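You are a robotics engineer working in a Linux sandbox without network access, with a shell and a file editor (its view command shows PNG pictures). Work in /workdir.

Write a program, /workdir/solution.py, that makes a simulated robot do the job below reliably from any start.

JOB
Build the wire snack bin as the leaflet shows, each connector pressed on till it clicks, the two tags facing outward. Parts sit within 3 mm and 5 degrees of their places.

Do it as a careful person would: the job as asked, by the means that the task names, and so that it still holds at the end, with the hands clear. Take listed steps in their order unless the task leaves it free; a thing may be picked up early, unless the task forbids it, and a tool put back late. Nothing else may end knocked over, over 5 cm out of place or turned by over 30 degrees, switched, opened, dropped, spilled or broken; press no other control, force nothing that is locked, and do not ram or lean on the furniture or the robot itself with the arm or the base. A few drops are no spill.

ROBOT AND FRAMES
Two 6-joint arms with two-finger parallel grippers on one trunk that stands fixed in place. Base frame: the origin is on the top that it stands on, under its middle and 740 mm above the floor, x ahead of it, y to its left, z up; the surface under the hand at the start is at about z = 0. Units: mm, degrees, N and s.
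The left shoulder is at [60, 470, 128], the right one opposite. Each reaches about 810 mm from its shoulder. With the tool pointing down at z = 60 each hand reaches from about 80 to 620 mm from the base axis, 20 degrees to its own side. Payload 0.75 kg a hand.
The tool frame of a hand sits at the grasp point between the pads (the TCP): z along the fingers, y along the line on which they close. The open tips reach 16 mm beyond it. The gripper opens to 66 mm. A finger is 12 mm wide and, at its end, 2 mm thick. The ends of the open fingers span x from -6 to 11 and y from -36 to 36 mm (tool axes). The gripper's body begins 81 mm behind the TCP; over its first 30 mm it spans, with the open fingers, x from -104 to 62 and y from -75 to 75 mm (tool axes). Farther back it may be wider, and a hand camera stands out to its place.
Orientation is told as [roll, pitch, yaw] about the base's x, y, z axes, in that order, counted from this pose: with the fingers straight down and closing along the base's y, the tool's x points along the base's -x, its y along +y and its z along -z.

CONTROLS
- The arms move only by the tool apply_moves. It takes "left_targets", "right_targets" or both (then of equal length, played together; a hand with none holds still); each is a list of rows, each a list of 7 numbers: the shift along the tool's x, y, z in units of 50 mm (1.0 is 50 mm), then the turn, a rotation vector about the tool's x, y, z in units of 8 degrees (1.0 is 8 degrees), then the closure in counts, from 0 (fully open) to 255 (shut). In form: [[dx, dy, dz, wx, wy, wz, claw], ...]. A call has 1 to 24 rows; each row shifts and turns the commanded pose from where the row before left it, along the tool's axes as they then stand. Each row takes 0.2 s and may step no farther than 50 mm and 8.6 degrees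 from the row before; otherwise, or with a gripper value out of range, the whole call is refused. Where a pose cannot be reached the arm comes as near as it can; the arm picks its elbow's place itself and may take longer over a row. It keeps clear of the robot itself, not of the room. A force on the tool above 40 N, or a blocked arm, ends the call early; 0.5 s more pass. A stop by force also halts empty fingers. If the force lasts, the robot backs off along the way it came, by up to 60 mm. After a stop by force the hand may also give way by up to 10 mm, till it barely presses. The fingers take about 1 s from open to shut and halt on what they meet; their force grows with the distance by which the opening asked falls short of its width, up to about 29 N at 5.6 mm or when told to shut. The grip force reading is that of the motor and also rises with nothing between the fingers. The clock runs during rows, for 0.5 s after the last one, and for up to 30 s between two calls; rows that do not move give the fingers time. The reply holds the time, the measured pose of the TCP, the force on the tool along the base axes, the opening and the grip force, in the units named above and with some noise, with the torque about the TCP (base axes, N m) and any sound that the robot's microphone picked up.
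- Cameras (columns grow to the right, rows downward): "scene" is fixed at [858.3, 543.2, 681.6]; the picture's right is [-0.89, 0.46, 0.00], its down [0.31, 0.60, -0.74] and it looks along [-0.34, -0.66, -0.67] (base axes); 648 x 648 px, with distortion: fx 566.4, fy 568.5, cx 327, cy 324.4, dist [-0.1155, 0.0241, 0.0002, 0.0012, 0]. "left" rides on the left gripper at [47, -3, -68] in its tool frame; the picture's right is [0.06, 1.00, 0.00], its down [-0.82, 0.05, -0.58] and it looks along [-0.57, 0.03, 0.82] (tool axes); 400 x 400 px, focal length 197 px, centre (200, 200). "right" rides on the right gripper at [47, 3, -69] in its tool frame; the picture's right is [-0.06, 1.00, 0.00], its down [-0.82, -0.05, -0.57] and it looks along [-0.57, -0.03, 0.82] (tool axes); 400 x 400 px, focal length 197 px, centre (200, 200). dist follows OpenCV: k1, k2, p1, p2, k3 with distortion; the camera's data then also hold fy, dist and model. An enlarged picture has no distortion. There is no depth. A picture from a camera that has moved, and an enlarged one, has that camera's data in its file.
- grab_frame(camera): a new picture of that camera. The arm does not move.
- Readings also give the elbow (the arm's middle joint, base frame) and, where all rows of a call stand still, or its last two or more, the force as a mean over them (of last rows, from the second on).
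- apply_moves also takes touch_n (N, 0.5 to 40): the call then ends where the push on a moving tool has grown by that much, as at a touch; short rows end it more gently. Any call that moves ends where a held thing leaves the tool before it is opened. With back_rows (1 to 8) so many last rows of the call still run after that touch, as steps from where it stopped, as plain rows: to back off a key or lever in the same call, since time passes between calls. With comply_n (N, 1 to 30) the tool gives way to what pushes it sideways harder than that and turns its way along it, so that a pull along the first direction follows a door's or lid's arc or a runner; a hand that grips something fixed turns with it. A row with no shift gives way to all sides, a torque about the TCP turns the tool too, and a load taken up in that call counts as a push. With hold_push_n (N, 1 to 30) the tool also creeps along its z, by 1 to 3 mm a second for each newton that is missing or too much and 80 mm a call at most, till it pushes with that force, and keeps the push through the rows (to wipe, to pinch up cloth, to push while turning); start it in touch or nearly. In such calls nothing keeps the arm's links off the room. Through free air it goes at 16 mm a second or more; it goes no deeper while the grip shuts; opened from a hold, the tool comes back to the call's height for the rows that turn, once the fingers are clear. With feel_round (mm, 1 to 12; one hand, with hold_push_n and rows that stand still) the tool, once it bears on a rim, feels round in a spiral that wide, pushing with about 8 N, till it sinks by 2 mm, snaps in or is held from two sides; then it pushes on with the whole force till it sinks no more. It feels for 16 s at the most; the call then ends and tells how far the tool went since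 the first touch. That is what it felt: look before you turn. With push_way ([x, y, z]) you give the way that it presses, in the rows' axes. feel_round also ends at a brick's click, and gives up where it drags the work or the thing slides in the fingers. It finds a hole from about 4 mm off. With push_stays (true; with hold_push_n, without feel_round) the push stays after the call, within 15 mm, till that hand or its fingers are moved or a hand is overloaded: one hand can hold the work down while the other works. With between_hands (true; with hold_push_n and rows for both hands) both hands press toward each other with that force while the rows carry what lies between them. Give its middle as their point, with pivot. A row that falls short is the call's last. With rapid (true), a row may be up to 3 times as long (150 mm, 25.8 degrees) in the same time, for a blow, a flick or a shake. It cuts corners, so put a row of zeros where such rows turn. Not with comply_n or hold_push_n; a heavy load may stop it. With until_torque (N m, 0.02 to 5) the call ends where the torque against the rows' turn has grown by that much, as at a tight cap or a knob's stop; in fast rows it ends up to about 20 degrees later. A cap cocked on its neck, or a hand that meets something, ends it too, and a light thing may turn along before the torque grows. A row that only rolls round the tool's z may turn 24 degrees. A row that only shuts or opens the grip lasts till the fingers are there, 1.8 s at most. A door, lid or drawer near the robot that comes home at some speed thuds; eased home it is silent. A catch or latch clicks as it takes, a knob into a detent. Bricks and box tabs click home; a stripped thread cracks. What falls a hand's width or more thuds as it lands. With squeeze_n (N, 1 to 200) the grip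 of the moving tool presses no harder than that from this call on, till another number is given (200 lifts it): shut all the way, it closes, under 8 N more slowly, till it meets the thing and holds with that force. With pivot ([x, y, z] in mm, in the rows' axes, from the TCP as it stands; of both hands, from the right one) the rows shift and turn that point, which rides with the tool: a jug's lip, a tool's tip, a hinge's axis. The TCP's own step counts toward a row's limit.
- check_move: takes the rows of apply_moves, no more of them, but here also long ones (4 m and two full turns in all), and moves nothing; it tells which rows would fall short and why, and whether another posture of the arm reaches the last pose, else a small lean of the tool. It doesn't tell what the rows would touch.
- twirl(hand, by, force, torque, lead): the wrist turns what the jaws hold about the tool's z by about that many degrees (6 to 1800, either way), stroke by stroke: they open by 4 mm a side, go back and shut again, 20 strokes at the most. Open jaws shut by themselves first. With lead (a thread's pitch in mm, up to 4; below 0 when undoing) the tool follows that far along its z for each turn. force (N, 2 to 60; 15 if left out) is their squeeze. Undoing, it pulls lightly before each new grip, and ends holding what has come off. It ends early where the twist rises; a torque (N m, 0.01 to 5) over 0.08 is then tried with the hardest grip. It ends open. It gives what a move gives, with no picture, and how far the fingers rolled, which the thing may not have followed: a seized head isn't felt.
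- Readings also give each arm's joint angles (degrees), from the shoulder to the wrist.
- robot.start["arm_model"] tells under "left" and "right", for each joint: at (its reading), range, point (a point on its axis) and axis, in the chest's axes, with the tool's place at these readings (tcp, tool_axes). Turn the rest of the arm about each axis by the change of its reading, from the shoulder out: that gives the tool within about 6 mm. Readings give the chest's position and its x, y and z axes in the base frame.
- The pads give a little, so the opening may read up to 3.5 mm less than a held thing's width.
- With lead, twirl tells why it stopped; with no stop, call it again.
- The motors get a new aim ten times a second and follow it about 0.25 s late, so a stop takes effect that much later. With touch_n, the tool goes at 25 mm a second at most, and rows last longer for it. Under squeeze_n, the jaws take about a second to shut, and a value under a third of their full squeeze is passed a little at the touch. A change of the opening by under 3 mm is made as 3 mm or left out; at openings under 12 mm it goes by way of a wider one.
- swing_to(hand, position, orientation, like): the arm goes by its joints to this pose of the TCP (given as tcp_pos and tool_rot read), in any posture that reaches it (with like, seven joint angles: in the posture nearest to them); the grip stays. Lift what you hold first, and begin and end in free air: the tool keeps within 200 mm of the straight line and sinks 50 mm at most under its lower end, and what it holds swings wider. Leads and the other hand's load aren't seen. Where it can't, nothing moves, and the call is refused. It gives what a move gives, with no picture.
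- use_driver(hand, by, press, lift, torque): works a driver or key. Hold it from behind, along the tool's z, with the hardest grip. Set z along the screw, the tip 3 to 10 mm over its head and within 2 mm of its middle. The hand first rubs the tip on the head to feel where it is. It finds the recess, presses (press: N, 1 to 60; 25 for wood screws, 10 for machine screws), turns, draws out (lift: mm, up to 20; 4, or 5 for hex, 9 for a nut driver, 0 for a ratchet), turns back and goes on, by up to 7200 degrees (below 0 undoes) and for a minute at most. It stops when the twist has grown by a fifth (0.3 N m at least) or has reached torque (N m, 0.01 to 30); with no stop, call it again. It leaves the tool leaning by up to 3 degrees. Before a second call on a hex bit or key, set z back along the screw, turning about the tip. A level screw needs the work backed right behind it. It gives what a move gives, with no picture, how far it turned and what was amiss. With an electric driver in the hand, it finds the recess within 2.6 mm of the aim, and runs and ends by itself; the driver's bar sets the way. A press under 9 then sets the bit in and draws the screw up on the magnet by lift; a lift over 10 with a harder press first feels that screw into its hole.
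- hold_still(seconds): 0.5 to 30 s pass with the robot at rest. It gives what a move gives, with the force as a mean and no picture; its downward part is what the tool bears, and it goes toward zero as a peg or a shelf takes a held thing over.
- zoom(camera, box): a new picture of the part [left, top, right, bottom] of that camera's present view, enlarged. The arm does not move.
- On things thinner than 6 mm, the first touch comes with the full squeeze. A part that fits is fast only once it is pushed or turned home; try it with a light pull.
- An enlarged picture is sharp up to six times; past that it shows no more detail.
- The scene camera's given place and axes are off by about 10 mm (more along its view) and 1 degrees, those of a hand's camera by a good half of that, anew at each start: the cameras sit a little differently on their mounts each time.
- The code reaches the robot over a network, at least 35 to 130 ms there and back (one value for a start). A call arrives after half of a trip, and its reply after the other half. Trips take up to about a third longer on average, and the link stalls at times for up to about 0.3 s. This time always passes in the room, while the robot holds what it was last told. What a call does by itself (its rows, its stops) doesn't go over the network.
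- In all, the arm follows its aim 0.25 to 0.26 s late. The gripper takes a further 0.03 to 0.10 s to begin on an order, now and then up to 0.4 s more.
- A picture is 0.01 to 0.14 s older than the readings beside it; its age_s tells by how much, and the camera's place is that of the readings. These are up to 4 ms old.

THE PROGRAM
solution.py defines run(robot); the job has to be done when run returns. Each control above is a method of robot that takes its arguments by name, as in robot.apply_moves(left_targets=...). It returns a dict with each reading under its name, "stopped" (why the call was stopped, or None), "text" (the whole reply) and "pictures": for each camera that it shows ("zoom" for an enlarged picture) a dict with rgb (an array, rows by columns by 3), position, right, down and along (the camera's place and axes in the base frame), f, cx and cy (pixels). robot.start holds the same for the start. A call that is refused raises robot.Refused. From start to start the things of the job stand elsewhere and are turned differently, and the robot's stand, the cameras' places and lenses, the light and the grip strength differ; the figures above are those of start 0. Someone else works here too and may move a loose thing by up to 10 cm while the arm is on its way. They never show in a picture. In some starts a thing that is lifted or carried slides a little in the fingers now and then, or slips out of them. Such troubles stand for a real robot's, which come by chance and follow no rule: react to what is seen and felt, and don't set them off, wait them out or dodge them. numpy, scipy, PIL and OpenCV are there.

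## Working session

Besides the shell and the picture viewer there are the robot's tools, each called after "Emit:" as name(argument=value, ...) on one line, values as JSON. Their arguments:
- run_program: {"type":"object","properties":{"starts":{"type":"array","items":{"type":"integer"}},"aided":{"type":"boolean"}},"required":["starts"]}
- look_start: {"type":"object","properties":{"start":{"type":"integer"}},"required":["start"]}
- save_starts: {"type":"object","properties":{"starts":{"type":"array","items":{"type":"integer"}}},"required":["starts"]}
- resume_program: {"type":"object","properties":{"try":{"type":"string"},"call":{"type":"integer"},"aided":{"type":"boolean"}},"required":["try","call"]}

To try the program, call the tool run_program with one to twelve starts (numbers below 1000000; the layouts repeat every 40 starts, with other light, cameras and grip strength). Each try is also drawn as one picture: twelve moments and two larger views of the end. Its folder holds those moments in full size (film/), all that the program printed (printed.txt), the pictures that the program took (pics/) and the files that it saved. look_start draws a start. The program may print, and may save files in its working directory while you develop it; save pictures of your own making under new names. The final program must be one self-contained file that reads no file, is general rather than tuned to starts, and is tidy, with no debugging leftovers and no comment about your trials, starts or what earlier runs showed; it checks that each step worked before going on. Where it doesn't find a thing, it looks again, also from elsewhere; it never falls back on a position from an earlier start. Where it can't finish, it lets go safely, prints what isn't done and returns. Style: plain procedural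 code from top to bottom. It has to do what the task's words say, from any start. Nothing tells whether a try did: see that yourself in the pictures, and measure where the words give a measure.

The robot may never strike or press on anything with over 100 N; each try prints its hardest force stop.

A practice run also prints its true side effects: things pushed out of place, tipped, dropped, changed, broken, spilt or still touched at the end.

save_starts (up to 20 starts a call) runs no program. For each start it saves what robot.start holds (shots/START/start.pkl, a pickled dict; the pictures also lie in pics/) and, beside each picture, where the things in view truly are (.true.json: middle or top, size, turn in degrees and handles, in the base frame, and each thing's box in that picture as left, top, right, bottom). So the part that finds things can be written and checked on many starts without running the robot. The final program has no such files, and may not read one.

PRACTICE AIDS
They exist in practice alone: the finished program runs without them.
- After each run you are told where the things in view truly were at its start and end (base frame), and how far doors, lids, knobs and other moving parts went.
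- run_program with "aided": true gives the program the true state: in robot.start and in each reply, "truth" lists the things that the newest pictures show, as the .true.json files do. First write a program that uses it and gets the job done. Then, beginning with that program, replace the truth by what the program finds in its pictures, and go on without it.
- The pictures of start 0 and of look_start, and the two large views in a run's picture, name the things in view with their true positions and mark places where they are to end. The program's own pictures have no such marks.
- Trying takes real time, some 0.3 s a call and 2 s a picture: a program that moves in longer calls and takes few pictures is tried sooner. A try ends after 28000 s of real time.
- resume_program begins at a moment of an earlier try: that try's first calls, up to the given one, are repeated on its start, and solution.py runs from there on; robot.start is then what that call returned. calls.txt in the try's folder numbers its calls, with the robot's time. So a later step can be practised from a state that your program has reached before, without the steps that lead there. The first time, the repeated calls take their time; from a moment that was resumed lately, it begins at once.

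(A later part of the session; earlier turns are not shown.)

```bash
cd /workdir; cat src/f_find.py
```

```text
# ------------------------------------------------------------------ finding the things

BIG = ("floor", "rack", "board", "leaflet")
UP_ON_BIN = 95.0  # a small part above this height hangs or lies on the grids
TAG_STANCES = ([shift(z=z) @ spin(0, side) for z in (5.5, 14.5) for side in (-90, 90)] + [shift(z=30), shift(z=36)]
               + [shift(z=12) @ spin(0, -90 + lean) for lean in (-16, 16)]
               + [shift(z=22) @ spin(1, side) for side in (-90, 90, 180)])
CONNECTOR_STANCES = np.array([shift(z=10), shift(z=19)]
                             + [shift(z=16.5) @ spin(2, a) @ spin(0, 22) for a in range(0, 360, 45)]
                             + [shift(z=19) @ spin(2, a) @ spin(0, 90) for a in range(0, 180, 15)])
CELLS = np.array([shift(22.4 * x, 0, 22.4 * z) for x in (0, -1, 1) for z in (0, -1, 1)])


def outlooks(room, middle, half):
    """Views of a part of the table: first from the scene camera, then from the hands."""
    park_both(room)
    yield look(room, "scene", middle, half)
    for arm in sorted(room.arms.values(), key=lambda arm: length(middle - SHOULDER[arm.side])):
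        options = viewpoints(room, arm, middle, min(half + 100, 350), min(half + 220, 500))
        for q in options[:2] if arm.held is None else ():
            park(room, other_arm(room, arm))
            travel(room, arm, q, FULL_OPENING)
            yield look(room, arm.side, middle, half)


def search(room, view, thing, turns, middle, half, enough, heights=(0,), doubt=RESTING):
    """Tries a big thing at its likeliest places in a view and leaves it at the best; tells whether enough fits."""
    marks = marks_of(room, thing)
    if len(marks) > 300:
        marks = marks[(marks[:, RADIUS] != 1) & ((marks[:, RADIUS] == 0) | (marks[:, 2] > 70) | (marks[:, 2] < 3))]
    stances = [shift(z=z) @ spin(2, turned) for turned in turns for z in heights]
    taken = solids_of([other for other in others(room, thing) if other.base is None and other.kind in BIG])
    best = SimpleNamespace(score=-1, share=0)
    for rank, T in enumerate(sweep(view, marks[::1 + len(marks) // 200], stances, middle, half, 2.5, 24)):
        if rank == 5 and best.share > enough:
            break
        move_thing(room, thing, T)
        shown, share = fit(room, [view], [thing], [doubt], (5, 3, 1.5))[0]
        has_room = gaps(taken, np.r_[T[:2, 3], 10, 0], table=False) > 8
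        score = has_room * shown * share ** 2 * (1 - 0.04 * min(rank, 5))
        if score > best.score:
            best = SimpleNamespace(score=score, share=share * min(shown / 40, 1), pose=thing.pose)
    log("search", thing.kind, view.camera, rank, best.score, best.share, brief(best.pose))
    move_thing(room, thing, best.pose)
    return best.share > enough


def find_big(room, thing, turns, middle, half, enough, doubt=RESTING):
    for view in outlooks(room, middle, max(half) + 60):
        if search(room, view, thing, turns, middle, half, enough, doubt=doubt):
            return view
    raise Setback(f"the {thing.kind} is not to be seen")


def first_free(room, thing, shifts):
    """The thing's pose after the first of the shifts that leaves it sunk neither into the table nor into a board."""
    poses = pose(p=shifts) @ thing.pose
    supports = solids_of(things_of(room, "board") + things_of(room, "rack") + [room.floor])
    supports = [column[supports[0][:, 2, 3] < BOARD_TOP + 4] for column in supports]
    return poses[np.argmax(gaps(supports, moved_balls(poses, thing.shape.balls)).min(axis=1) > -0.7)]


def lower_onto(room, thing, eye):
    """One picture leaves the distance open: a thing that is not up on the bin goes along the line of sight till it
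    rests on something."""
    sight = thing.pose[:3, 3] - eye
    if thing.pose[2, 3] < UP_ON_BIN:
        thing.pose = first_free(room, thing, np.outer(np.arange(2, 45, 0.5) - thing.pose[2, 3], sight / sight[2]))


def fit_connector(room, views, connector, doubt):
    """Fits first its rims, then which end has the slots and how they are turned. The end that faces the last
    camera looks the same if it slants the other way, so that is tried too, and so is standing level."""
    first, eye, tried = connector.pose, views[-1].pose[:3, 3], []
    end = min(carry(first, [10 * EZ, -10 * EZ]), key=lambda point: length(point - eye))
    mirrored = pose(turn(math.pi * unit(end - eye)), end) @ pose(p=-end) @ first
    for connector.pose in (first, mirrored, pose(p=end - 10 * EZ)):
        for view in views:
            view.pose = view.taken_at
        lower_onto(room, connector, eye)
        align(room, views[:-1], connector)
        fit(room, views, [connector], [(*doubt, 0.1)], (6, 3, 1.5))
        for T in connector.pose @ spin(0, (0, 180)):
            connector.pose = best_pose(room, views, connector, T @ spin(2, np.arange(-45, 45, 2.0)))
            shown, share = fit(room, views, [connector], [(*doubt, 3)], (1.5, 1))[0]
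            tried.append((shown * (share - 0.7) + 3 * connector.pose[2, 2], shown, share, connector.pose))
    log("   flips", [t[:3] for t in tried])
    _, shown, share, connector.pose = max(tried, key=lambda each: each[0])
    return shown, share


def find_connectors(room, view, middle, half):
    """Adds the loose connectors that a view shows and that are not known yet: round grey things, once the picture
    is rid of wires and slots."""
    width = int(6 * project(view, middle)[1]) | 1
    kernel = cv2.getStructuringElement(cv2.MORPH_ELLIPSE, (width, width))
    rgb = cv2.morphologyEx(view.rgb, cv2.MORPH_CLOSE, kernel)
    plain = SimpleNamespace(**{**vars(view), "logs": np.log(rgb + 12), "maps": {}})
    shade = (rgb / view.white).mean(axis=2)
    grey = (shade > 0.1) & (shade < 0.95) & (np.ptp(rgb / view.white, axis=2) < 0.3 * shade)
    marks = SHAPES["connector"].marks
    rims = marks[(marks[:, FACE_A] != marks[:, FACE_B]).any(axis=1)]
    cores = cv2.erode(grey.astype(np.uint8), kernel, iterations=3)
    for T in sweep(plain, rims, CONNECTOR_STANCES, middle, (half, half), 1.6, 30, cores):
        known = solids_of(others(room, *things_of(room, "board"), *things_of(room, "rack"), *things_of(room, "tag")))
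        if missing(room, "connector") and gaps(known, np.r_[T[:2, 3], 10, 0], table=False) > 8:
            connector = new_thing("connector", T)
            rim = fit(room, [plain], [connector], [(5, 5, 3, 5, 5, 0.1)], (5, 3, 1.5))[0][1]
            if rim > 0.35:
                connector.pose = T
                shown, share = fit_connector(room, [view], connector, (5, 5, 3, 5, 5))
                lower_onto(room, connector, view.pose[:3, 3])
                log("connector?", rim, shown, share, brief(connector.pose))
                if shown > 30 and share > 0.68:
                    room.things.append(connector)


def open_table(view, things):
    """Where the view shows the table with neither the robot nor one of these things in the way."""
    pixels = np.stack(np.meshgrid(*[np.linspace(0, view.size - 1, 80)] * 2), axis=-1)
    rays, solids = rays_through(view, pixels).reshape(-1, 3), solids_of(things, opaque_only=True)
    on_table = (np.abs(spot_at(view, pixels, 0) - WORK_MIDDLE)[..., :2] < WORK_HALF + 70).all(axis=-1)
    free = on_table & np.isinf(free_sight(view.pose[:3, 3], rays, solids, view.robot)).reshape(80, 80)
    return cv2.resize(free.astype(np.float32), view.gray.shape) > 0.99


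def stray_wires(room, view, scale, grid):
    """The view's maps of dark lines, without the wires of other things."""
    maps = line_maps(view, True, scale).astype(np.float32) * open_table(view, [])
    known = np.vstack([moved_wires(thing.pose, thing.shape.wires) for thing in others(room, grid)])
    ways = map_cells(view, (known[:, :3] + known[:, 3:6]) / 2, unit(known[:, 3:6] - known[:, :3]))[0]
    for way, lines in enumerate(maps):
        alike = wire_picture(view, known[(ways - way + 3) % TURNS < 7])
        lines *= cv2.dilate(alike, np.ones((int(5 * scale) | 1,) * 2, np.uint8)) == 0
    return maps


def grid_guesses(room, view, grid, pixel):
    """The likeliest ways in which a fallen grid lies or leans whose middle the view shows near that pixel."""
    marks, guesses = grid.shape.marks[1::3], []
    R = np.vstack([Rotation.from_quat(room.chance.normal(size=(7000, 4))).as_matrix(),
                   about(2, np.arange(0, 90, 2)) @ about(0, 90)])
    poses = pose(R, spot_at(view, pixel, 8 + 56 * (np.abs(R[:, 2, 0]) + np.abs(R[:, 2, 2]))))
    scale = project(view, spot_at(view, pixel, 40))[1]
    maps = np.pad(stray_wires(room, view, scale, grid), ((0, 0), (150, 150), (150, 150)))
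    ways, rows, columns = map_cells(view, carry(poses, marks[:, AT]), marks[:, ALONG] @ np.swapaxes(R, 1, 2))
    cells = np.ravel_multi_index((ways, rows + 150, columns + 150), maps.shape)
    slides = np.round(scale * np.stack(every(*[np.arange(-35, 36, 2.5)] * 2), axis=1)).astype(int)
    scores = np.array([maps.take(cells + right + down * maps.shape[2]).sum(axis=1) for right, down in slides])
    poses[:, :3, 3] = spot_at(view, pixel + slides[scores.argmax(axis=0)], poses[:, 2, 3])
    face_on = np.minimum(np.abs(R[:, :, 1] @ rays_through(view, pixel)), 0.5)  # edge on, any dark line fits
    scores = scores.max(axis=0) * face_on
    for _ in range(6):
        guesses.append(poses[np.argmax(scores)])
        scores[np.min([apart(T, poses)[1] for T in guesses[-1] @ grid.shape.alike], axis=0) < 12] = -np.inf
    return guesses


def place_grid(room, views, grid, guesses):
    """Fits a fallen grid from each of the guesses; the views after the first tell how far away it is."""
    tried, eye = [], views[0].pose[:3, 3]
    for grid.pose in guesses:
        for view in views:
            view.pose = view.taken_at
        for _ in range(2):
            fit(room, views[:1], [grid], [(12, 12, 12, 6, 6, 6)], (4, 2))
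            grid.pose = best_pose(room, views[:1], grid, grid.pose @ CELLS)
        if len(views) > 1:
            sight = np.outer(np.arange(-60, 61, 2), unit(grid.pose[:3, 3] - eye))
            across = unit(np.cross(sight[0], grid.pose[:3, 3] - views[1].pose[:3, 3]))
            slides = sight[:, None] + np.outer((-5, -2.5, 0, 2.5, 5), across)
            grid.pose = best_pose(room, views[1:], grid, pose(p=slides.reshape(-1, 3)) @ grid.pose)
            align(room, views, grid)
        shown, share = fit(room, views, [grid], [LOOSE], (4, 2, 1.2))[0]
        sunk = max(-moved_balls(grid.pose, grid.shape.balls)[:, 2].min() - 10, 0)
        tried.append((shown * (share - 0.6) - sunk, shown, share, grid.pose))
    log("grid?", [(*t[:3], brief(t[3])) for t in sorted(tried, key=lambda t: -t[0])[:3]])
    _, shown, share, grid.pose = max(tried, key=lambda each: each[0])
    return shown > 60 and share > 0.75


def find_grid(room, view):
    """Adds a grid that has slipped into the rack or onto a seat, or lies where the view shows unknown wires."""
    grid = new_thing("grid", np.eye(4))
    match_views(room, [view], room.floor)
    places = [(slot, room.rack, None) for slot in room.rack.pose @ RACK_SLOTS]
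    places += [(room.floor.pose @ seat.place, room.floor, seat) for seat in room.seats if seat.kind == "grid"]
    for grid.pose, base, seat in places:
        if min(apart(grid.pose, each.pose)[0] for each in things_of(room, "grid")) > 20:
            shown, share = fit(room, [view], [grid], [IN_RACK], (3, 1.5))[0]
            if shown > 25 and share > 0.8:
                grid.base, grid.seat = base, seat
                return room.things.append(grid)
    scale = project(view, spot_at(view, view.centre, 0))[1]
    stray = stray_wires(room, view, scale, grid).max(axis=0) > 0.15
    wiry = cv2.GaussianBlur(stray * np.where(open_table(view, room.things), 1.0, 0.4), (0, 0), 25 * scale)
    for _ in range(3):
        _, most, _, pixel = cv2.minMaxLoc(wiry)
        cv2.circle(wiry, pixel, int(60 * scale), 0, -1)
        log("wiry", most, spot_at(view, np.array(pixel), 30))
        if most > 0.05:
            spot = spot_at(view, np.array(pixel), 30)
            close = look(room, view.camera, spot, 140)
            if place_grid(room, [close], grid, grid_guesses(room, close, grid, project(close, spot)[0])):
                return room.things.append(grid)


def body_and_ink(view, word, scale):
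    """Where a picture shows the tag, and how much like lettering it looks there."""
    if (word, "ink") not in view.maps:
        coloured, kernel = (tint(view, word) > 0.5).astype(np.uint8), np.ones((int(3.5 * scale) | 1,) * 2, np.uint8)
        body = cv2.morphologyEx(coloured, cv2.MORPH_CLOSE, kernel, iterations=3)
        shade = view.logs.mean(axis=2)
        strokes = cv2.morphologyEx(shade, cv2.MORPH_CLOSE, kernel) - cv2.morphologyEx(shade, cv2.MORPH_OPEN, kernel)
        ink = cv2.blur(np.clip((strokes - 0.06) / 0.1, 0, 1) * cv2.erode(body, kernel), kernel.shape)
        view.maps[word, "ink"] = body, ink
    return view.maps[word, "ink"]


def tag_scores(room, views, tag, poses):
    """How well the tag's outline and lettering, at each of the poses, agree with the views."""
    boxes = tag.shape.solids + [LETTERING]
    solids = [(poses[:, None] @ np.array([box.pose for box in boxes])).reshape(-1, 4, 4),
              np.tile([box.half for box in boxes], (len(poses), 1)), np.zeros(4 * len(poses), bool)]
    total = np.zeros(len(poses))
    for view in views:
        middle, scale = project(view, np.median(poses[:, :3, 3], axis=0))
        pixels = middle + scale * np.stack(np.meshgrid(*[np.linspace(-39, 39, 32)] * 2), axis=-1)
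        body, ink = body_and_ink(view, tag.word, scale)
        body, ink = sample(body, pixels).ravel() > 0, sample(ink, pixels).ravel()
        eye, rays = view.pose[:3, 3], rays_through(view, pixels.reshape(-1, 2))
        free = np.where(body, np.inf, free_sight(eye, rays, solids_of(others(room, tag), opaque_only=True), view.robot))
        own = depths(solids, eye, rays).reshape(len(poses), 4, -1)
        hit = own[:, :3].min(axis=1) < free
        letters = hit & body & (own[:, 3] < own[:, :3].min(axis=1))
        total += ((hit & body).sum(1) + 1 + letters @ (2 * ink - 0.8)) / ((hit | body).sum(1) + 1)
    return total / len(views)


def slid_along(room, views, tag, T):
    """Where along the wire the views show a tag that hangs near T."""
    poses = T @ pose(p=np.outer(np.arange(-16, 17), EX))
    return poses[np.argmax(tag_scores(room, views, tag, poses))]


def patches(view, word, height):
    """Pixels in the middle of the patches that have the tag's colour and about its size, largest first."""
    _, _, stats, _ = cv2.connectedComponentsWithStats((tint(view, word) > 0.5).astype(np.uint8))
    middles = stats[1:, :2] + stats[1:, 2:4] / 2
    spots = spot_at(view, middles, height)
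    areas = stats[1:, 4] / project(view, spots)[1] ** 2
    fitting = (areas > 200) & (areas < 3200) & (np.abs(spots - WORK_MIDDLE)[:, :2] < WORK_HALF + 40).all(axis=1)
    return middles[fitting][np.argsort(-areas[fitting])]


def match_views(room, views, thing):
    """Brings the views into line with each other on a big thing, if they show it well."""
    known = thing.pose
    shown, share = locate(room, views, thing, (6, 6, 6, 0.5, 0.5, 1.5))
    log("  match", thing.kind, shown, share, thing.pose[:3, 3] - known[:3, 3])
    if shown > 25 and share > 0.45:
        for view in views:
            view.taken_at = view.pose
    else:
        move_thing(room, thing, known)


def place_tag(room, views, tag, pixel):
    """Works out how the tag hangs, stands or lies whose middle the first view shows at that pixel."""
    board = things_of(room, "board")[0]
    hooks = HOOKS[length(carry(board.pose, HOOKS[:, :3, 3]) - spot_at(views[0], pixel, 40)) < 30]
    if len(hooks):
        match_views(room, views, board)
    poses = (spin(2, np.arange(0, 360, 12.0))[:, None] @ np.array(TAG_STANCES)).reshape(-1, 4, 4)
    poses[:, :3, 3] = spot_at(views[0], pixel, poses[:, 2, 3])
    starts, scores = [(board.pose @ hook, IN_RACK) for hook in hooks], tag_scores(room, views, tag, poses)
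    for T in [room.floor.pose @ seat.place for seat in room.seats if seat.word == tag.word]:
        if length(T[:3, 3] - spot_at(views[0], pixel, T[2, 3])) < 30:
            starts.append((slid_along(room, views, tag, T), LOOSE))
    for _ in range(7):
        starts.append((poses[np.argmax(scores)], LOOSE))
        scores[apart(starts[-1][0], poses)[1] < 30] = -1
    tried = []
    for tag.pose, doubt in starts:
        for view in views:
            view.pose = view.taken_at
        fit(room, views, [tag], [doubt], (6, 3, 1.5) if doubt is LOOSE else (3, 1.5))
        if len(views) == 1 and doubt is LOOSE:
            lower_onto(room, tag, views[0].pose[:3, 3])
        tried.append((tag_scores(room, views, tag, tag.pose[None])[0] + 0.05 * (doubt is IN_RACK), tag.pose))
    log("tag?", tag.word, [(s, brief(T)) for s, T in sorted(tried, key=lambda pair: -pair[0])[:3]])
    score, tag.pose = max(tried, key=lambda pair: pair[0])
    return score


def find_tag(room, view, word):
    """Adds the tag, if it is not known and the view shows it."""
    for pixel in patches(view, word, 20)[:3] if all(thing.word != word for thing in room.things) else ():
        spot, tag = spot_at(view, pixel, 20), new_thing("tag", np.eye(4), word)
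        close = look(room, view.camera, spot, 60)
        if place_tag(room, [close], tag, project(close, spot)[0]) > 0.66:
            room.things.append(tag)
            return
```

```bash
cd /workdir; ls runs; grep -n -A3 "inspected tag" runs/036_start131/log.txt | cut -c1-220 | head -40; cat exp/devlog.py | head -60
```

```text
027_start0
027_start1
027_start10
027_start11
027_start12
027_start13
027_start2
027_start3
027_start4
027_start5
027_start8
027_start9
028_start0
028_start10
028_start14
028_start15
028_start16
028_start17
028_start18
028_start19
028_start5
028_start6
028_start7
028_start8
029_start40
029_start45
029_start46
029_start47
029_start48
029_start50
029_start54
029_start55
029_start56
029_start57
029_start58
029_start59
030_start41
030_start42
030_start43
030_start44
030_start49
030_start51
030_start52
030_start53
030_start80
030_start85
030_start88
030_start90
031_start123
031_start81
031_start82
031_start83
031_start84
031_start86
031_start87
031_start89
031_start91
031_start92
031_start93
031_start94
032_start120
032_start121
032_start122
032_start86
032_start87
032_start92
032_start94
032_start95
032_start96
032_start97
032_start98
032_start99
035_start99
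036_start124
036_start125
036_start126
036_start127
036_start128
036_start129
036_start130
036_start131
036_start132
036_start133
036_start97
036_start99
601:[1050|1586|93]   inspected tag True [359.4, 210.9, 8.4, -76.0, 12.6, -45.4] ['off', [1.4, 0.9, -2.6], 'yaw', -45.39, -46.0, 'tilt', 76.32, 78]
602-[1050|1588|95] plan tag cost 9.66 of 170 [[359.4, 209.4, 12.9, -76.0, 12.6, -45.4], ['left', 77, [0.0, -12.1, 26.1, 180.0, -45.0, 90.0]], ['right', 99, [0.0, -13.4, -8.0, 0.0, -60.0, -90.0]], ['left', 26, [-7.1, 0.0,
603-[1050|1588|95] STEP pick tag left
604-[1050|1588|95] travel left 1 spare 3.0 goal [23.4, 31.0, 83.3, 24.0, 89.4, -113.9] [400.5, 234.1, 63.6, -165.4, 30.2, 52.1]
--
625:[1089|1628|97]   inspected tag True [356.6, 197.7, 3.2, -89.9, -0.4, -5.9] ['off', [0.6, -0.3, -1.8], 'yaw', -5.89, -6.0, 'tilt', 89.92, 90]
626-[1089|1628|97] plan tag cost inf of 182 [[483.7, -16.2, 115.1, -0.0, -0.2, -16.3]]
627-[1089|1628|97] SETBACK no grasp brings the tag to its place 
628-[1089|1628|97] CHECKPOINT setback
--
635:[1098|1640|99]   inspected tag True [358.3, 198.0, 4.5, -89.9, 0.5, -5.9] ['off', [2.3, -0.0, -0.5], 'yaw', -5.87, -6.0, 'tilt', 89.91, 90]
636-[1098|1640|99] plan tag cost inf of 182 [[483.6, -16.2, 115.1, -0.0, -0.2, -16.3]]
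637-[1098|1640|99] SETBACK no grasp brings the tag to its place 
638-[1098|1640|99] CHECKPOINT setback
--
646:[1107|1650|101]   inspected tag True [358.3, 198.6, 4.5, -89.7, 0.6, -5.7] ['off', [2.3, 0.6, -0.5], 'yaw', -5.71, -6.0, 'tilt', 89.73, 90]
647-[1107|1651|101] plan tag cost inf of 182 [[483.6, -16.2, 115.1, -0.0, -0.2, -16.3]]
648-[1107|1651|101] SETBACK no grasp brings the tag to its place 
649-[1107|1651|101] CHECKPOINT setback
--
656:[1116|1662|102]   inspected tag True [356.8, 197.3, 2.9, -91.6, 0.8, -5.4] ['off', [0.8, -0.7, -2.1], 'yaw', -5.39, -6.0, 'tilt', 91.63, 90]
657-[1116|1662|103] plan tag cost inf of 182 [[483.6, -16.2, 115.1, -0.0, -0.2, -16.3]]
658-[1116|1662|103] SETBACK no grasp brings the tag to its place 
659-[1116|1662|103] CHECKPOINT setback
--
666:[1125|1673|104]   inspected tag True [356.4, 197.2, 2.7, -91.8, 0.3, -5.4] ['off', [0.4, -0.8, -2.3], 'yaw', -5.41, -6.0, 'tilt', 91.81, 90]
667-[1125|1673|104] plan tag cost inf of 182 [[483.6, -16.2, 115.1, -0.0, -0.2, -16.3]]
668-[1125|1673|104] SETBACK no grasp brings the tag to its place 
669-[1125|1673|104] CHECKPOINT setback
--
677:[1134|1685|106]   inspected tag True [397.5, 354.2, 34.6, -0.2, -0.1, 92.4] ['off', [2.5, 1.2, -1.4], 'yaw', 92.35, 92.0, 'tilt', 0.21, 0]
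678-[1134|1685|106] plan tag cost 2.74 of 2 [[397.5, 354.2, 34.6, -0.2, -0.1, 92.4], ['left', 31, [-2.6, 0.0, 25.2, 180.0, -15.0, 0.0]], [363.6, 18.8, 114.6, -0.0, -0.2, -16.3]]
679-[1134|1685|106] STEP pick tag left
680-[1134|1685|106] travel left 1 spare 12.15 goal [28.2, 9.6, 103.5, -13.5, 74.9, -54.9] [397.9, 339.8, 103.2, 179.8, -15.1, 92.4]
--
706:[1189|1768|112]   inspected tag True [355.9, 196.6, 2.6, -91.5, 0.3, -5.5] ['off', [-0.1, -1.4, -2.4], 'yaw', -5.49, -6.0, 'tilt', 91.48, 90]
707-[1189|1768|112] plan tag cost inf of 182 [[482.7, -14.6, 114.2, 0.0, -0.1, -16.7]]
708-[1189|1768|112] SETBACK no grasp brings the tag to its place 
709-[1189|1768|112] CHECKPOINT setback
--

# ---- development logging
import pickle, time as _time, os as _os, traceback as _tb, base64 as _b64
LOG = []
_logf = open('log.txt', 'w')
_t0 = _time.time()
def _fmt(x):
    if isinstance(x, np.ndarray): return np.round(x, 1).tolist() if x.dtype.kind == 'f' else x.tolist()
    if isinstance(x, (float, np.floating)): return round(float(x), 2)
    if isinstance(x, (list, tuple)): return [_fmt(y) for y in x]
    return x
def log(*a):
    print(f'[{len(LOG)-1}|{_time.time()-_t0:.0f}|{_time.process_time():.0f}]', *[_fmt(x) for x in a], file=_logf, flush=True)
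def brief(T):
    return np.round(np.r_[T[:3, 3], Rotation.from_matrix(T[:3, :3]).as_euler('xyz', degrees=True)], 1)
class Logged:
    def __init__(self, robot):
        self.r = robot; self.start = robot.start; self.Refused = robot.Refused
        LOG.append(('start', {}, self.strip(robot.start)))
    def strip(self, r):
        d = {k: v for k, v in r.items() if k not in ('pictures', 'text')}
        d['text'] = ''
        d['pictures'] = {c: {k: v for k, v in p.items() if k != 'rgb'} for c, p in r.get('pictures', {}).items()}
        return d
    def __getattr__(self, name):
        f = getattr(self.r, name)
        def call(**k):
            try: r = f(**k)
            except self.Refused as e:
                log('REFUSED', name, str(e)); raise
            LOG.append((name, k, self.strip(r)))
            if name not in ('zoom', 'grab_frame'):
                x = [l for l in r['text'].split('\n') if l and not l.startswith(('time', 'left_', 'right_', 'chest', 'hardest press', 'left joints allow', 'right joints allow'))]
                if x: log('  TEXT', name, x)
            return r
        return call
def save_log():
    pickle.dump(LOG, open('log.pkl', 'wb'))
def checkpoint(room, name=''):
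    """Saves the room, so that a try can be resumed from here."""
    d = {k: v for k, v in vars(room).items() if k not in ('robot', 'lenses', 'grasps')}
    shapes = [t.shape for t in room.things]
    for t in room.things: t.shape = None
    pickle.dump(d, open(f'room_{len(LOG)-1:04d}.pkl', 'wb'))
    for t, s in zip(room.things, shapes): t.shape = s
    log('CHECKPOINT', name)
def true_of(thing):
    """The truth nearest to a thing, from the newest picture (aided runs only)."""
    for l in LOG[::-1]:
        if l[2].get('truth') and l[2]['pictures']:
            ts = [t for t in l[2]['truth'] if thing.kind in t['name']]
            if not ts: return None
            t = min(ts, key=lambda t: np.linalg.norm(t['centre'] - thing.pose[:3, 3]))
            return ['off', thing.pose[:3, 3] - t['centre'], 'yaw', bearing(thing.pose[:3, 0]), t['yaw'], 'tilt', np.degrees(np.arccos(min(1, thing.pose[2, 2]))), t['tilt']]
def restored(robot):
    import zlib
    room = SimpleNamespace(**pickle.loads(zlib.decompress(_b64.b64decode(SAVED))))
    room.robot, room.grasps = Logged(robot), {}; room.failed = getattr(room, "failed", [])
    for t in room.things: t.shape = SHAPES[t.kind]
    room.lenses = {c: room.robot.grab_frame(camera=c)['pictures'][c] for c in ('scene', 'left', 'right')}
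```

```bash
cd /workdir; sed -n '1,/^def building_cost/p' src/h_plan.py
```

```text
# ------------------------------------------------------------------ choosing grasps
# A part gets to its seat by a chain of holds (an arm and a grasp). From one hold to the next it is
# handed over in the air or put down on the table.

LIFT, HOVER, BACK_OFF, PRESS_GAP = 34.0, 22.0, 45.0, 8.0
PAD = 6.5  # from the TCP to the middle of the pads
DROP = {"grid": 0.0, "connector": 6.0, "tag": 3.0}  # how far above its seat a part is let go


def grasp(R, point, depth, opening, width, cost=0.0, sink=0.0):
    """Both ways round of the pinch that has the tool's point (0, 0, depth) at `point` of the part.
    The hand goes `sink` deeper if nothing holds it up."""
    return [(pose(R @ about(2, flip), point) @ shift(z=-depth), opening, width, cost, sink) for flip in (0, 180)]


def grid_grasps():
    """In the grid's plane the fingers reach past the frame and pinch a thin wire.
    Square to it they pinch the frame, with one fingertip in a cell."""
    ways = []
    for edge in about(1, (0, 90, 180, 270)):
        for x, tilt in itertools.product((-33.6, -11.2, 11.2, 33.6), range(-60, 61, 15)):
            ways += grasp(edge @ about(1, tilt) @ TOOL_DOWN, edge @ (x, 0, 43), PAD, 22, 1.8,
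                          abs(x) / 120 + (tilt / 90) ** 2)
        for x, tilt, face in itertools.product((-22.4, 0, 22.4), (-34, -17, 0, 17, 34), (-90, 90)):
            ways += grasp(edge @ about(0, face) @ about(1, tilt) @ TOOL_DOWN, edge @ (x, 0, 56), 15.2 + abs(tilt) / 9,
                          20, 3.0, 1.2 + abs(x) / 120 + (tilt / 50) ** 2, 5 + abs(tilt) / 17)
    return ways


def connector_grasps():
    """Across the body between its slots: from above, and from the side or from below if it has fallen over."""
    return [way for corner in (45, 135, 225, 315) for aside in (-30, -12, 0, 12, 30)
            for tilt in (0, 15, 28, 40, 50, 58, 90, 125, 145, 165, 180)
            for way in grasp(about(2, corner + aside) @ about(1, -tilt) @ TOOL_DOWN, (0, 0, 3 * np.sign(90 - tilt)), 10,
                             48, 34.8, abs(aside) / 40 + min(tilt / 60, 1) ** 4)[:1 + (35 < tilt < 150)]]


def tag_grasps():
    """Across the bar's thickness; across the width, at the bar or in the middle; across the length."""
    ways = [way for x in (-12, 0, 12) for tilt in range(-75, 76, 15)
            for way in grasp(about(1, tilt) @ TOOL_DOWN, (x, 0, 15.5), 10, 24, 10, abs(x) / 60 + (tilt / 110) ** 2)]
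    for lean in range(-30, 136, 15):
        R = about(0, lean) @ about(2, 90) @ TOOL_DOWN
        y = 3.5 - 6 * abs(R[2, 2]) if lean > 20 else 0
        ways += grasp(R, (0, y, 10.5 + 6 * abs(R[1, 2])), 16, 56, 43, 0.4)
        ways += grasp(R, (0, y, 0), 16, 56, 43, 0.3) if lean > 40 else []
    for swing in range(-45, 46, 15):
        y = 3.5 - 6 * abs(math.sin(math.radians(swing)))
        ways += grasp(about(2, swing) @ about(0, -90), (0, y, 0), 16, 54, 41, 0.5)
    return ways


def presses():
    """The shut fingers with their lowest corner a little above a point."""
    ways = []
    for heading, tilt, flip in itertools.product(range(0, 360, 10), range(6, 61, 6), (0, 180)):
        corner = shift(6 if flip == 0 else -6, 0, 16)
        cost = (tilt / 50) ** 2 + 2 * (tilt > 45)  # a finger that lies so flat skates on the connector
        ways.append((tool_pose(PRESS_GAP * EZ, heading, tilt) @ spin(2, flip) @ inverse(corner), 0, 0, cost, 0))
    return ways


def airy_costs(room, side, tools):
    """How hard it is for an arm to hold its tool at these poses, high above the table, and to back off from there."""
    q = joints_for(side, np.stack([tools, tools @ shift(z=-BACK_OFF)]))
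    down_and_inward = (tools[..., 2, 2] < 0.1) & (SIGN[side] * tools[..., 1, 2] > 0)
    cost = np.where(down_and_inward, posture_cost(q).max(axis=0), np.inf)
    fair = np.isfinite(cost)
    links = arm_balls(side, q[:, fair], PALM[-4:])
    cost[fair] += crowding(gaps(solids_of(things_of(room, "leaflet")), links).min(axis=(0, 2)) / 4)
    return cost


def meeting_costs(room, grasps):
    """For each grasp of the left hand and each of the right: the cost of handing over, and where to meet."""
    y, yaw, lean, roll = every((-60, 0, 60), (70, 90, 110, 250, 270, 290), (-25, 0, 25), range(0, 360, 30))
    meetings = pose(about(2, yaw) @ about(0, lean) @ about(1, roll), (440, 0, 290) + np.outer(y, EY))
    left, right = (airy_costs(room, side, meetings[:, None] @ grasps.pose) for side in SIDES)
    best = np.array([np.argmin(column[:, None] + right, axis=0) for column in left.T])
    cost = left[best, np.arange(len(best))[:, None]] + right[best, np.arange(len(best))]
    fingers = moved_balls(grasps.pose, grasps.hand[:, :-len(PALM):2])
    palms = [moved_balls(grasps.pose @ shift(z=-back), grasps.hand[:, -len(PALM):])
             for back in np.linspace(0, BACK_OFF, 3)]
    standing, passing = np.hstack([fingers, palms[0]]), np.hstack([fingers, *palms])
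    crowded = np.zeros_like(cost)
    for own, row, fair in zip(passing, crowded, np.isfinite(cost) | np.isfinite(cost.T)):
        row[fair] = crowding(gap_between(standing[fair], own).min(axis=1, initial=99) / 5)
    return cost + np.maximum(crowded, crowded.T), meetings[best]


def grasps_for(room, kind):
    """The grasps of a kind of part, or the presses; the palms are made bigger to keep their distance."""
    if kind not in room.grasps:
        listed = {"grid": grid_grasps, "connector": connector_grasps, "tag": tag_grasps, "press": presses}[kind]()
        poses, openings, widths, costs, sinks = map(np.array, zip(*listed))
        hands = np.array([hand_balls(opening) for opening in openings])
        hands[:, -len(PALM):, 3] += 12 if kind == "press" else 5
        grasps = SimpleNamespace(pose=poses, opening=openings, width=widths, cost=costs, sink=sinks, hand=hands)
        if kind != "press":
            far_away = shift(1000, 0, 1000)
            palms = moved_balls(far_away @ poses, hands[:, -len(PALM):])
            grasps.cost[gaps(solids_of([new_thing(kind, far_away)]), palms).min(axis=1) < 0] = np.inf
            grasps.swap, grasps.meeting = meeting_costs(room, grasps)
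        room.grasps[kind] = grasps
    return room.grasps[kind]


def crowding(gap):
    """The cost of working with so small a gap."""
    return np.where(gap > 0.8, 2 * np.maximum(1 - gap / 7, 0) ** 2, np.inf)


def ways_at(tools, rise):
    """The tool's poses at a part, lifted from there and backed off from there."""
    return np.stack([tools, shift(z=rise) @ tools, tools @ shift(z=-BACK_OFF)])


def reach_costs(side, tools, rise):
    q = joints_for(side, ways_at(tools, rise))
    cost = posture_cost(q)
    return np.where(np.abs(q - q[0]).max(axis=(0, -1)) < 45, 0.7 * cost[0] + 0.3 * cost.max(axis=0), np.inf)


def best_hold(room, grasps, places, rise, leave_out=(), limit=np.inf):
    """The cheapest of the grasps that serves at all these places: its cost, the arm and its number."""
    tools, best = np.array(places)[:, None] @ grasps.pose, (limit, None, None)
    for arm in room.arms.values():
        cost = reach_costs(arm.side, tools, rise).max(axis=0) + grasps.cost
        cost += room.chance.uniform(0, room.unrest, len(cost))
        for some in np.array_split(np.argsort(cost), len(cost) // 12):
            some = some[cost[some] < best[0]]
            if len(some):
                q = joints_for(arm.side, ways_at(tools[:, some], rise))
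                gap = clearance(room, arm, q, grasps.hand[some], leave_out, False).min(axis=(0, 1))
                total = cost[some] + crowding(gap)
                if total.min() < best[0]:
                    best = (total.min(), arm, some[np.argmin(total)])
    return best


def rests_for(room, thing):
    """Where a connector or a tag may wait for another grasp: on a free part of the table, a connector also on a
    free seat. Gives pairs of a pose and the seat, if it is one."""
    if thing.kind == "grid":
        return []
    step, turns, lying = (30, (0, 30, 60), shift(z=10)) if thing.kind == "connector" else \
        (45, range(0, 360, 30), shift(z=5.5) @ spin(0, -90))
    x, y = every(range(290, 590, step), range(-240, 480, step))
    around = solids_of(others(room, thing))
    free = np.all([gaps(around, np.c_[x, y, 0 * x + z, 0 * x], table=False) > 42 for z in (8, 70)], axis=0)
    rests = [(shift(*spot) @ spin(2, turned) @ lying, None) for spot in np.c_[x, y][free] for turned in turns]
    return rests + [(shift(z=DROP[thing.kind]) @ room.floor.pose @ seat.place, seat) for seat in room.seats
                    if seat.kind == thing.kind == "connector" and part_on(room, seat) is None]


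def cheapest_chain(cost, swap, source, sinks):
    """The nodes of the cheapest chain, and its cost. The first nodes are the holds, the others the places."""
    count = len(swap)
    places, holds = np.nonzero(np.isfinite(cost))
    left, right = np.nonzero(np.isfinite(swap))
    weights = np.r_[cost[places, holds] + 0.8, swap[left, right] + 1.5]
    ends = np.r_[places + 2 * count, left], np.r_[holds, right + count]
    graph = coo_matrix((weights, ends), shape=(len(cost) + 2 * count,) * 2)
    totals, before = dijkstra(graph.tocsr(), False, source, return_predecessors=True)
    nodes = [sinks[np.argmin(totals[sinks])]]
    while before[nodes[0]] >= 0:
        nodes.insert(0, before[nodes[0]])
    return nodes, totals[nodes[-1]]


def clear_chain(room, thing, grasps, places, rises, source, sinks):
    """The cheapest chain whose holds have room at their places. Room is worked out only where a chain leads;
    a hold that is taken already may do with a little less."""
    count, tools = len(grasps.pose), places[:, None] @ grasps.pose
    cost = np.array([np.hstack([reach_costs(side, row, rise) + grasps.cost for side in SIDES])
                     for row, rise in zip(tools, rises)])
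    failures = 0.7 * np.bincount([node for kind, node in room.failed if kind == thing.kind], minlength=2 * count)
    cost += room.chance.uniform(0, room.unrest / 2, cost.shape) + failures
    swap, checked = grasps.swap + failures[:count, None] + failures[count:], set()
    while True:
        nodes, total = cheapest_chain(cost, swap, source, 2 * count + sinks)
        visits = {(max(pair) - 2 * count, min(pair) // count)
                  for pair in zip(nodes, nodes[1:]) if max(pair) >= 2 * count}
        if visits <= checked:
            return nodes, total
        for place, hand in visits - checked:
            row = cost[place, hand * count:(hand + 1) * count]
            fair = np.isfinite(row)
            q = joints_for(SIDES[hand], ways_at(tools[place, fair], rises[place]))
            gap = clearance(room, room.arms[SIDES[hand]], q, grasps.hand[fair], [thing], False).min(axis=0)
            leeway = 0.8 * room.unrest + 2.2 * (hand * count + np.flatnonzero(fair) == source)
            row[fair] += crowding(np.maximum(gap, np.minimum(gap + leeway, 0.9)))
        checked |= visits


def hold_of(grasps, arm, number):
    return SimpleNamespace(arm=arm, tool=grasps.pose[number], opening=grasps.opening[number],
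                           width=grasps.width[number], sink=grasps.sink[number])


def plan(room, thing, seat):
    """The next step on the cheapest way of bringing the thing to its seat."""
    grasps, holder = SimpleNamespace(**vars(grasps_for(room, thing.kind))), holder_of(room, thing)
    arms, count, drop = list(room.arms.values()), len(grasps.pose), DROP[thing.kind]
    goals = [(T, seat) for T in shift(z=drop) @ room.floor.pose @ seat.place @ thing.shape.alike]
    source = 2 * count + len(goals)
    if holder:
        nearest = np.argmin(sum(apart(grasps.pose, inverse(holder.grip))) + grasps.cost)
        grasps.pose = grasps.pose.copy()
        grasps.pose[nearest] = inverse(holder.grip)
        source = nearest + count * arms.index(holder)
    shifts = np.stack(every(np.arange(-4.5, 5, 1.5), np.arange(-4.5, 5, 1.5), np.arange(0, 16, 0.75)), axis=1)
    stops = goals + ([] if holder else [(first_free(room, thing, shifts[np.argsort(length(shifts))]), None)])
    for with_rests in (False, True):
        stops += rests_for(room, thing) if with_rests else []
        rises = [HOVER - drop] * len(goals) + [LIFT] * (len(stops) - len(goals))
        places = np.array([T for T, _ in stops])
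        nodes, total = clear_chain(room, thing, grasps, places, rises, source, np.arange(len(goals)))
        if total < (3.0 if holder else 4.5):
            break
    log("plan", thing.kind, "cost", total, "of", len(stops), [(SIDES[n // count], int(n % count), brief(grasps.pose[n % count])) if n < 2 * count else brief(stops[n - 2 * count][0]) for n in nodes])
    if not np.isfinite(total):
        raise Setback(f"no grasp brings the {thing.kind} to its place")
    step, *later = [hold_of(grasps, arms[node // count], node % count) for node in nodes if node < 2 * count]
    step.node = nodes[holder is None]
    if holder is None:
        step.action = "pick"
    elif nodes[1] < 2 * count:
        step.action, step.next, step.node = "hand over", later[0], nodes[1]
        step.place = grasps.meeting[min(nodes[:2]), max(nodes[:2]) - count]
    else:
        step.place, step.seat = stops[nodes[1] - 2 * count]
        step.action = "fit" if step.seat else "put down"
    return step


def beside_bin(room):
    return [thing for thing in others(room, room.floor) if thing.seat is None]


def in_order(room, T):
    """The seats by the leaflet's steps, with the floor at T. Within a step the filled ones come first, then the grid
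    in the very middle, then the seats that are farthest from the board."""
    board = things_of(room, "board")[0].pose[:3, 3]
    return sorted(room.seats, key=lambda seat: (seat.stage, part_on(room, seat) is None, seat.place[:2, 3].any(),
                                                -length(carry(T, seat.place[:3, 3]) - board)))


def building_cost(room, T, limit):
```

```bash
cd /workdir; ls runs/036_start131 | head -20; ls runs/036_start131/film; grep -n "floor place\|STEP slide" runs/036_start131/log.txt | cut -c1-200; grep -n "tag?" runs/036_start131/log.txt | head -3 | cut -c1-250; sed -n 596,626p runs/036_start131/log.txt | cut -c1-200; cat src/b_parts.py | sed -n 1,140p
```

```text
calls.txt
film
film.png
log.pkl
log.txt
pics
printed.txt
room_0012.pkl
room_0066.pkl
room_0166.pkl
room_0243.pkl
room_0297.pkl
room_0351.pkl
room_0408.pkl
room_0489.pkl
room_0579.pkl
room_0696.pkl
room_0772.pkl
room_0840.pkl
room_0913.pkl
00_0s.png
01_52s.png
02_93s.png
03_163s.png
04_242s.png
05_379s.png
06_522s.png
07_759s.png
08_889s.png
09_1094s.png
10_1277s.png
11_1539s.png
89:[66|233|37] floor place 6.26 [34.4, -10.8, 0.0, 0.0, 0.0, -0.0] [442.3, 63.4, -0.1, -0.0, -0.0, -16.3]
90:[66|233|37] STEP slide left [0.0, -62.5] [488.6, 105.7, 24.5, 180.0, 15.0, 118.7]
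642:[1104|1647|100] floor place 0.51 [0.0, 0.0, 0.0, 0.0, 0.0, 0.0] [441.5, 61.1, 0.8, -0.0, -0.2, -16.3]
739:[1219|1803|118] floor place 0.12 [0.0, 0.0, 0.0, 0.0, 0.0, 0.0] [441.0, 63.3, 1.7, -0.0, -0.1, -16.6]
86:[65|154|20] tag? sweet [[1.1, [377.6, 355.8, 38.9, 0.6, -0.1, 91.0]], [1.04, [375.5, 357.4, 34.0, 0.4, 1.6, 91.2]], [0.91, [374.7, 358.4, 33.5, -177.9, -0.2, 90.0]]]
87:[66|155|20] tag? salty [[0.96, [361.6, 211.7, 14.0, -70.7, 9.6, -45.5]], [0.94, [364.2, 210.7, 19.5, 83.7, -6.4, -134.2]], [0.93, [363.3, 211.7, 18.0, 91.1, -3.2, -44.3]]]
600:[1050|1586|93] tag? salty [[1.0, [359.4, 210.9, 8.4, -76.0, 12.6, -45.4]], [0.97, [360.3, 211.6, 6.1, -77.6, 11.2, -45.9]], [0.92, [359.2, 208.7, 1.5, 95.9, 6.2, -44.2]]]
[1044|1578|93] travel left 1 spare 9.71 goal [-31.6, -14.3, 102.5, 39.7, 97.5, -96.3] [350.0, 500.0, 290.0, 180.0, 40.0, 112.0]
[1047|1582|93] CHECKPOINT connector
[1047|1582|93]   vantage 94 4.19 4.19
[1047|1582|93] travel left 1 spare 38.0 goal [32.3, -16.1, 117.6, 1.7, 53.4, -133.8] [355.9, 277.0, 192.4, 160.2, -15.8, 17.3]
[1050|1586|93] tag? salty [[1.0, [359.4, 210.9, 8.4, -76.0, 12.6, -45.4]], [0.97, [360.3, 211.6, 6.1, -77.6, 11.2, -45.9]], [0.92, [359.2, 208.7, 1.5, 95.9, 6.2, -44.2]]]
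[1050|1586|93]   inspected tag True [359.4, 210.9, 8.4, -76.0, 12.6, -45.4] ['off', [1.4, 0.9, -2.6], 'yaw', -45.39, -46.0, 'tilt', 76.32, 78]
[1050|1588|95] plan tag cost 9.66 of 170 [[359.4, 209.4, 12.9, -76.0, 12.6, -45.4], ['left', 77, [0.0, -12.1, 26.1, 180.0, -45.0, 90.0]], ['right', 99, [0.0, -13.4, -8.0, 0.0, -60.0, -90.0]], ['left',
[1050|1588|95] STEP pick tag left
[1050|1588|95] travel left 1 spare 3.0 goal [23.4, 31.0, 83.3, 24.0, 89.4, -113.9] [400.5, 234.1, 63.6, -165.4, 30.2, 52.1]
[1054|1592|95]   seen tag 112 0.64 [363.1, 215.9, 15.2, -74.8, 13.2, -45.4] ['off', [5.1, 5.9, 4.2], 'yaw', -45.43, -46.0, 'tilt', 75.24, 78]
[1061|1599|95]   shut 0.0 for 43 [2.2, 2.6, 0.5]
[1061|1599|95] SETBACK the fingers do not have the tag as they should 
[1061|1599|95] CHECKPOINT setback
[1066|1603|95] travel left 1 spare 3.0 goal [-31.6, -14.3, 102.5, 39.7, 97.5, -96.3] [350.0, 500.0, 290.0, 180.0, 40.0, 112.0]
[1070|1609|95] search floor scene 5 655.21 0.98 [441.5, 61.1, 0.9, -0.0, -0.2, -16.3]
[1071|1610|96] search board scene 5 48.45 0.66 [499.8, 310.4, 2.8, 0.6, -0.2, 1.8]
[1072|1611|96]   vantage 201 4.03 4.03
[1072|1611|96] travel left 1 spare 9.04 goal [55.6, -13.0, 120.7, -30.2, 83.2, 24.7] [281.7, 322.2, 172.6, 148.6, 0.9, 142.3]
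[1076|1615|96] FORGET tag [377.6, 355.8, 38.9, 0.6, -0.1, 91.0]
[1077|1616|96]   vantage 101 4.18 4.18
[1077|1616|96] travel left 1 spare 9.93 goal [27.3, 22.3, 73.3, 9.3, 104.6, -38.3] [400.5, 259.1, 169.0, -160.0, -9.7, 111.9]
[1081|1619|96] FORGET tag [363.1, 215.9, 15.2, -74.8, 13.2, -45.4]
[1081|1619|96] travel left 1 spare 38.0 goal [-31.6, -14.3, 102.5, 39.7, 97.5, -96.3] [350.0, 500.0, 290.0, 180.0, 40.0, 112.0]
[1085|1623|96]   match board 79 0.68 [-2.5, 3.1, 0.8]
[1085|1623|97] tag? sweet [[1.06, [397.1, 354.8, 38.1, 0.4, 0.1, 92.5]], [1.02, [394.7, 356.7, 32.5, -0.2, 0.5, 92.4]], [0.9, [394.5, 356.8, 33.0, -178.7, 1.1, 92.3]]]
[1086|1624|97] tag? salty [[1.04, [358.0, 199.4, 5.5, -91.4, 0.2, -5.2]], [1.04, [358.0, 199.7, 5.5, -86.2, 0.0, -7.8]], [0.93, [360.5, 200.2, 11.5, 87.6, 16.2, -1.9]]]
[1086|1625|97]   vantage 72 3.95 3.88
[1086|1625|97] travel left 1 spare 10.55 goal [23.2, 43.0, 58.9, 24.6, 116.1, -16.0] [418.8, 235.0, 103.4, -142.1, -26.2, 128.4]
[1089|1628|97] tag? salty [[0.99, [356.6, 197.7, 3.2, -89.9, -0.4, -5.9]], [0.94, [355.0, 196.3, 3.0, 106.4, -0.5, 174.2]], [0.91, [353.1, 196.5, -3.8, 89.5, 17.8, -2.7]]]
[1089|1628|97]   inspected tag True [356.6, 197.7, 3.2, -89.9, -0.4, -5.9] ['off', [0.6, -0.3, -1.8], 'yaw', -5.89, -6.0, 'tilt', 89.92, 90]
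[1089|1628|97] plan tag cost inf of 182 [[483.7, -16.2, 115.1, -0.0, -0.2, -16.3]]

# ------------------------------------------------------------------ the things on the table
# A shape has solids (to keep clear of), wires (dark lines: two ends and a radius), marks (points on
# wires and edges that pictures are matched to) and balls (its bulk while it is carried).

AT, ALONG, FACE_A, FACE_B, RADIUS, OUTLINE = slice(0, 3), slice(3, 6), slice(6, 9), slice(9, 12), 12, 13
BOARD_TOP = 9.0
FEET = [(x, y) for x in (-125.0, 0.0, 125.0) for y in (-62.5, 62.5)]
SQUARE_TURNS = np.array([spin(1, a) @ spin(2, b) for a in (0, 90, 180, 270) for b in (0, 180)])


def solid(centre, half, is_round=False, opaque=True, R=np.eye(3)):
    return SimpleNamespace(pose=pose(R, centre), half=np.array(half, float), is_round=is_round, opaque=opaque)


def moved_wires(T, wires):
    return np.hstack([carry(T, wires[:, :3]), carry(T, wires[:, 3:6]), wires[:, 6:]])


def moved_marks(T, marks):
    turned = (marks[:, 3:12].reshape(-1, 3) @ T[:3, :3].T).reshape(-1, 9)
    return np.hstack([carry(T, marks[:, AT]), turned, marks[:, 12:]])


def wire_marks(wires):
    shares = [(cell + part) / 5 for cell in range(5) for part in (0.27, 0.5, 0.73)]
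    return [[*(w[:3] + share * (w[3:6] - w[:3])), *unit(w[3:6] - w[:3]), *[0] * 6, w[6], 0]
            for w in wires for share in shares]


def box_marks(box, spacing, outline=False):
    marks = []
    for axis, a, b in itertools.product(range(3), (-1, 1), (-1, 1)):
        along, first, second = np.roll(np.eye(3), -axis, axis=0)
        count = math.ceil(2 * box.half[axis] / spacing)
        for share in (np.arange(count) + 0.5) * 2 / count - 1:
            point = box.pose[:3, 3] + box.half * (share * along + a * first + b * second)
            marks.append([*point, *along, *(a * first), *(b * second), 0, outline])
    return marks


def connector_marks():
    marks = []
    for angle in np.arange(0, 360, 7.5):
        out, around, _ = about(2, angle).T
        marks.append([*(17.7 * out + 9.7 * EZ), *around, *EZ, *out, 0, 0])
        if 20 < angle % 90 < 70:
            marks.append([*(18 * out - 10 * EZ), *around, *-EZ, *out, 0, 0])
        marks += [[*(18 * out + z * EZ), *EZ, *about(2, angle - 3.75)[:, 0], *about(2, angle + 3.75)[:, 0], 0, 1]
                  for z in (-7, -3.5, 0, 3.5, 7)]
        if angle % 90 == 0:
            marks += [[*(17.85 * out + y * around + z * EZ), *EZ, *out, *out, 0, 0]
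                      for y in (-2.3, 2.3) for z in (-4, -2, 0, 2, 3.5)]
            marks += [[*(18 * out + y * around + 5 * EZ), *around, *out, *out, 0, 0] for y in (-0.8, 0.8)]
            marks += [[*(r * out + y * around - 10 * EZ), *out, *-EZ, *-EZ, 0, 0]
                      for y in (-4.3, 4.3) for r in (7, 10, 13, 16)]
    return marks


def shape(solids, wires=np.zeros((0, 7)), marks=(), balls=(), alike=(np.eye(4),)):
    """`alike` lists the turns that leave the shape as it is."""
    return SimpleNamespace(solids=solids, wires=wires, marks=np.array(wire_marks(wires) + list(marks), float),
                           balls=np.array(balls, float), alike=np.array(alike))


def make_shapes():
    lines = np.linspace(-56, 56, 6)
    grid = np.array([[*ends, 2 if abs(at) > 50 else 1] for at in lines
                     for ends in ((at, 0, -56, at, 0, 56), (-56, 0, at, 56, 0, at))], float)
    fine = np.linspace(-56, 56, 21)
    grid_balls = [(x, 0, z, 2) for i, x in enumerate(fine) for k, z in enumerate(fine)
                  if i % 20 == 0 or k % 20 == 0 or i % 4 == k % 4 == 0]
    floor = np.vstack([moved_wires(pose(about(0, 90), (x, 0, 2)), grid) for x in (-62.5, 62.5)])
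    leaning = pose(about(1, -31), (0, 0, 5.5))
    sheet = np.array(box_marks(solid((-1.5, 0, 148.5), (1.5, 210.5, 149.5)), 16, True), float)
    leaflet = [solid(carry(leaning, (-25, 0, 146)), (25, 211, 152), R=leaning[:3, :3]),
               solid(carry(leaning, (-15, 0, 260)), (27, 224, 52), opaque=False, R=leaning[:3, :3]),
               solid((-135, 0, 55), (60, 211, 55), opaque=False)]
    panels = np.array([(0, y, low, 0, y, low + 130, 0.4) for y in np.linspace(-202, 202, 5) for low in (7, 137)]
                      + [(0, y, z, 0, y + 202, z, 0.4) for y in (-202, 0) for z in (7, 137, 267)], float)
    board = solid((0, 0, BOARD_TOP / 2), (128, 88.5, BOARD_TOP / 2))
    fins = [solid((-98, y, 27.5), (2, 26.5, 18.5)) for y in (-45, 45)]
    fin_marks = [mark for fin in fins for mark in box_marks(fin, 9) if mark[2] > BOARD_TOP + 1]
    rack = solid((0, 0, BOARD_TOP / 2), (139.5, 75, BOARD_TOP / 2))
    tag = [solid((0, 0, 15.5), (22, 5.5, 5.5)), solid((0, -4, -5.5), (22, 1.5, 15.5)), solid((0, 4, 2), (22, 1.5, 8))]
    tag_balls = [(x, y, z, 1.5) for x in np.linspace(-20.5, 20.5, 7)
                 for y, low in ((-4, -19.5), (4, -4.5)) for z in np.linspace(low, 19.5, 6)]
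    rim = [(*about(2, angle)[:2, 0] * 15, z, 3) for angle in range(0, 360, 20) for z in (-7, 0, 7)]
    return {
        "grid": shape([solid(ORIGIN, (58, 2, 58), opaque=False)], grid, balls=grid_balls, alike=SQUARE_TURNS),
        "floor": shape([solid((0, 0, 2), (121, 58, 2), opaque=False)]
                       + [solid((x, y, 10), (18, 18, 10), is_round=True) for x, y in FEET], floor,
                       balls=[(x, y, 19, 18) for x in np.linspace(-125, 125, 11) for y in (-62.5, -21, 21, 62.5)]),
        "connector": shape([solid(ORIGIN, (18, 18, 10), is_round=True)], marks=connector_marks(),
                           balls=rim + [(0, 0, 0, 10)], alike=spin(2, (0, 90, 180, 270))),
        "tag": shape(tag, marks=[mark for box in tag for mark in box_marks(box, 4, True)], balls=tag_balls),
        "rack": shape([rack] + [solid((0, y, 19), (135, 7, 10)) for y in (-56, 56)], marks=box_marks(rack, 25, True)),
        "board": shape([board] + fins, marks=box_marks(board, 16, True) + fin_marks),
        "leaflet": shape(leaflet, moved_wires(leaning, panels), moved_marks(leaning, sheet)),
        "unseen": shape([solid((480, 30, 65), (260, 540, 65), opaque=False),  # where things may stand at all
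                         solid((210, 25, 132), (160, 330, 132), opaque=False)]),
    }


SHAPES = make_shapes()
LETTERING = solid((0, -5.5, -5.5), (18, 0.2, 4))
RACK_SLOTS = np.array([pose(about(2, 90), (37.0 * place, 0, 67)) for place in range(-3, 4)])
HOOKS = np.array([pose(about(2, way), (-98, y, 36)) for y in (-45, 45) for way in (-90, 90)])  # on the board's fins
PARTS = ("grid", "connector", "tag")


def new_seat(stage, kind, place, word=None):
    return SimpleNamespace(stage=stage, kind=kind, place=place, word=word)


# The seats by the leaflet's steps. Their places are in the floor's frame, the front toward -y.
WORDS = ("sweet", "salty")
SEATS = ([new_seat(2, "grid", shift(x, 62.5, 63)) for x in (-62.5, 62.5)]
         + [new_seat(3, "grid", shift(x, 0, 63) @ spin(2, 90)) for x in (0, -125, 125)]
         + [new_seat(4, "grid", shift(x, -62.5, 63)) for x in (-62.5, 62.5)]
         + [new_seat(5, "connector", shift(x, y, 116)) for x, y in FEET]
         + [new_seat(6, "tag", shift(x, -62.5, 111), word) for x, word in zip((-62.5, 62.5), WORDS)])


def new_thing(kind, T, word=None, base=None):
    """`base` is the thing that it is fitted to and moves with, `word` is what a tag says."""
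    return SimpleNamespace(kind=kind, shape=SHAPES[kind], pose=T, word=word, base=base,
                           seat=None, clicked=False, presses=0)


def things_of(room, kind):
    return [thing for thing in room.things if thing.kind == kind]


def missing(room, kind):
    return len(things_of(room, kind)) < sum(seat.kind == kind for seat in SEATS)


def part_on(room, seat):
    return next((thing for thing in room.things if thing.seat is seat), None)
```

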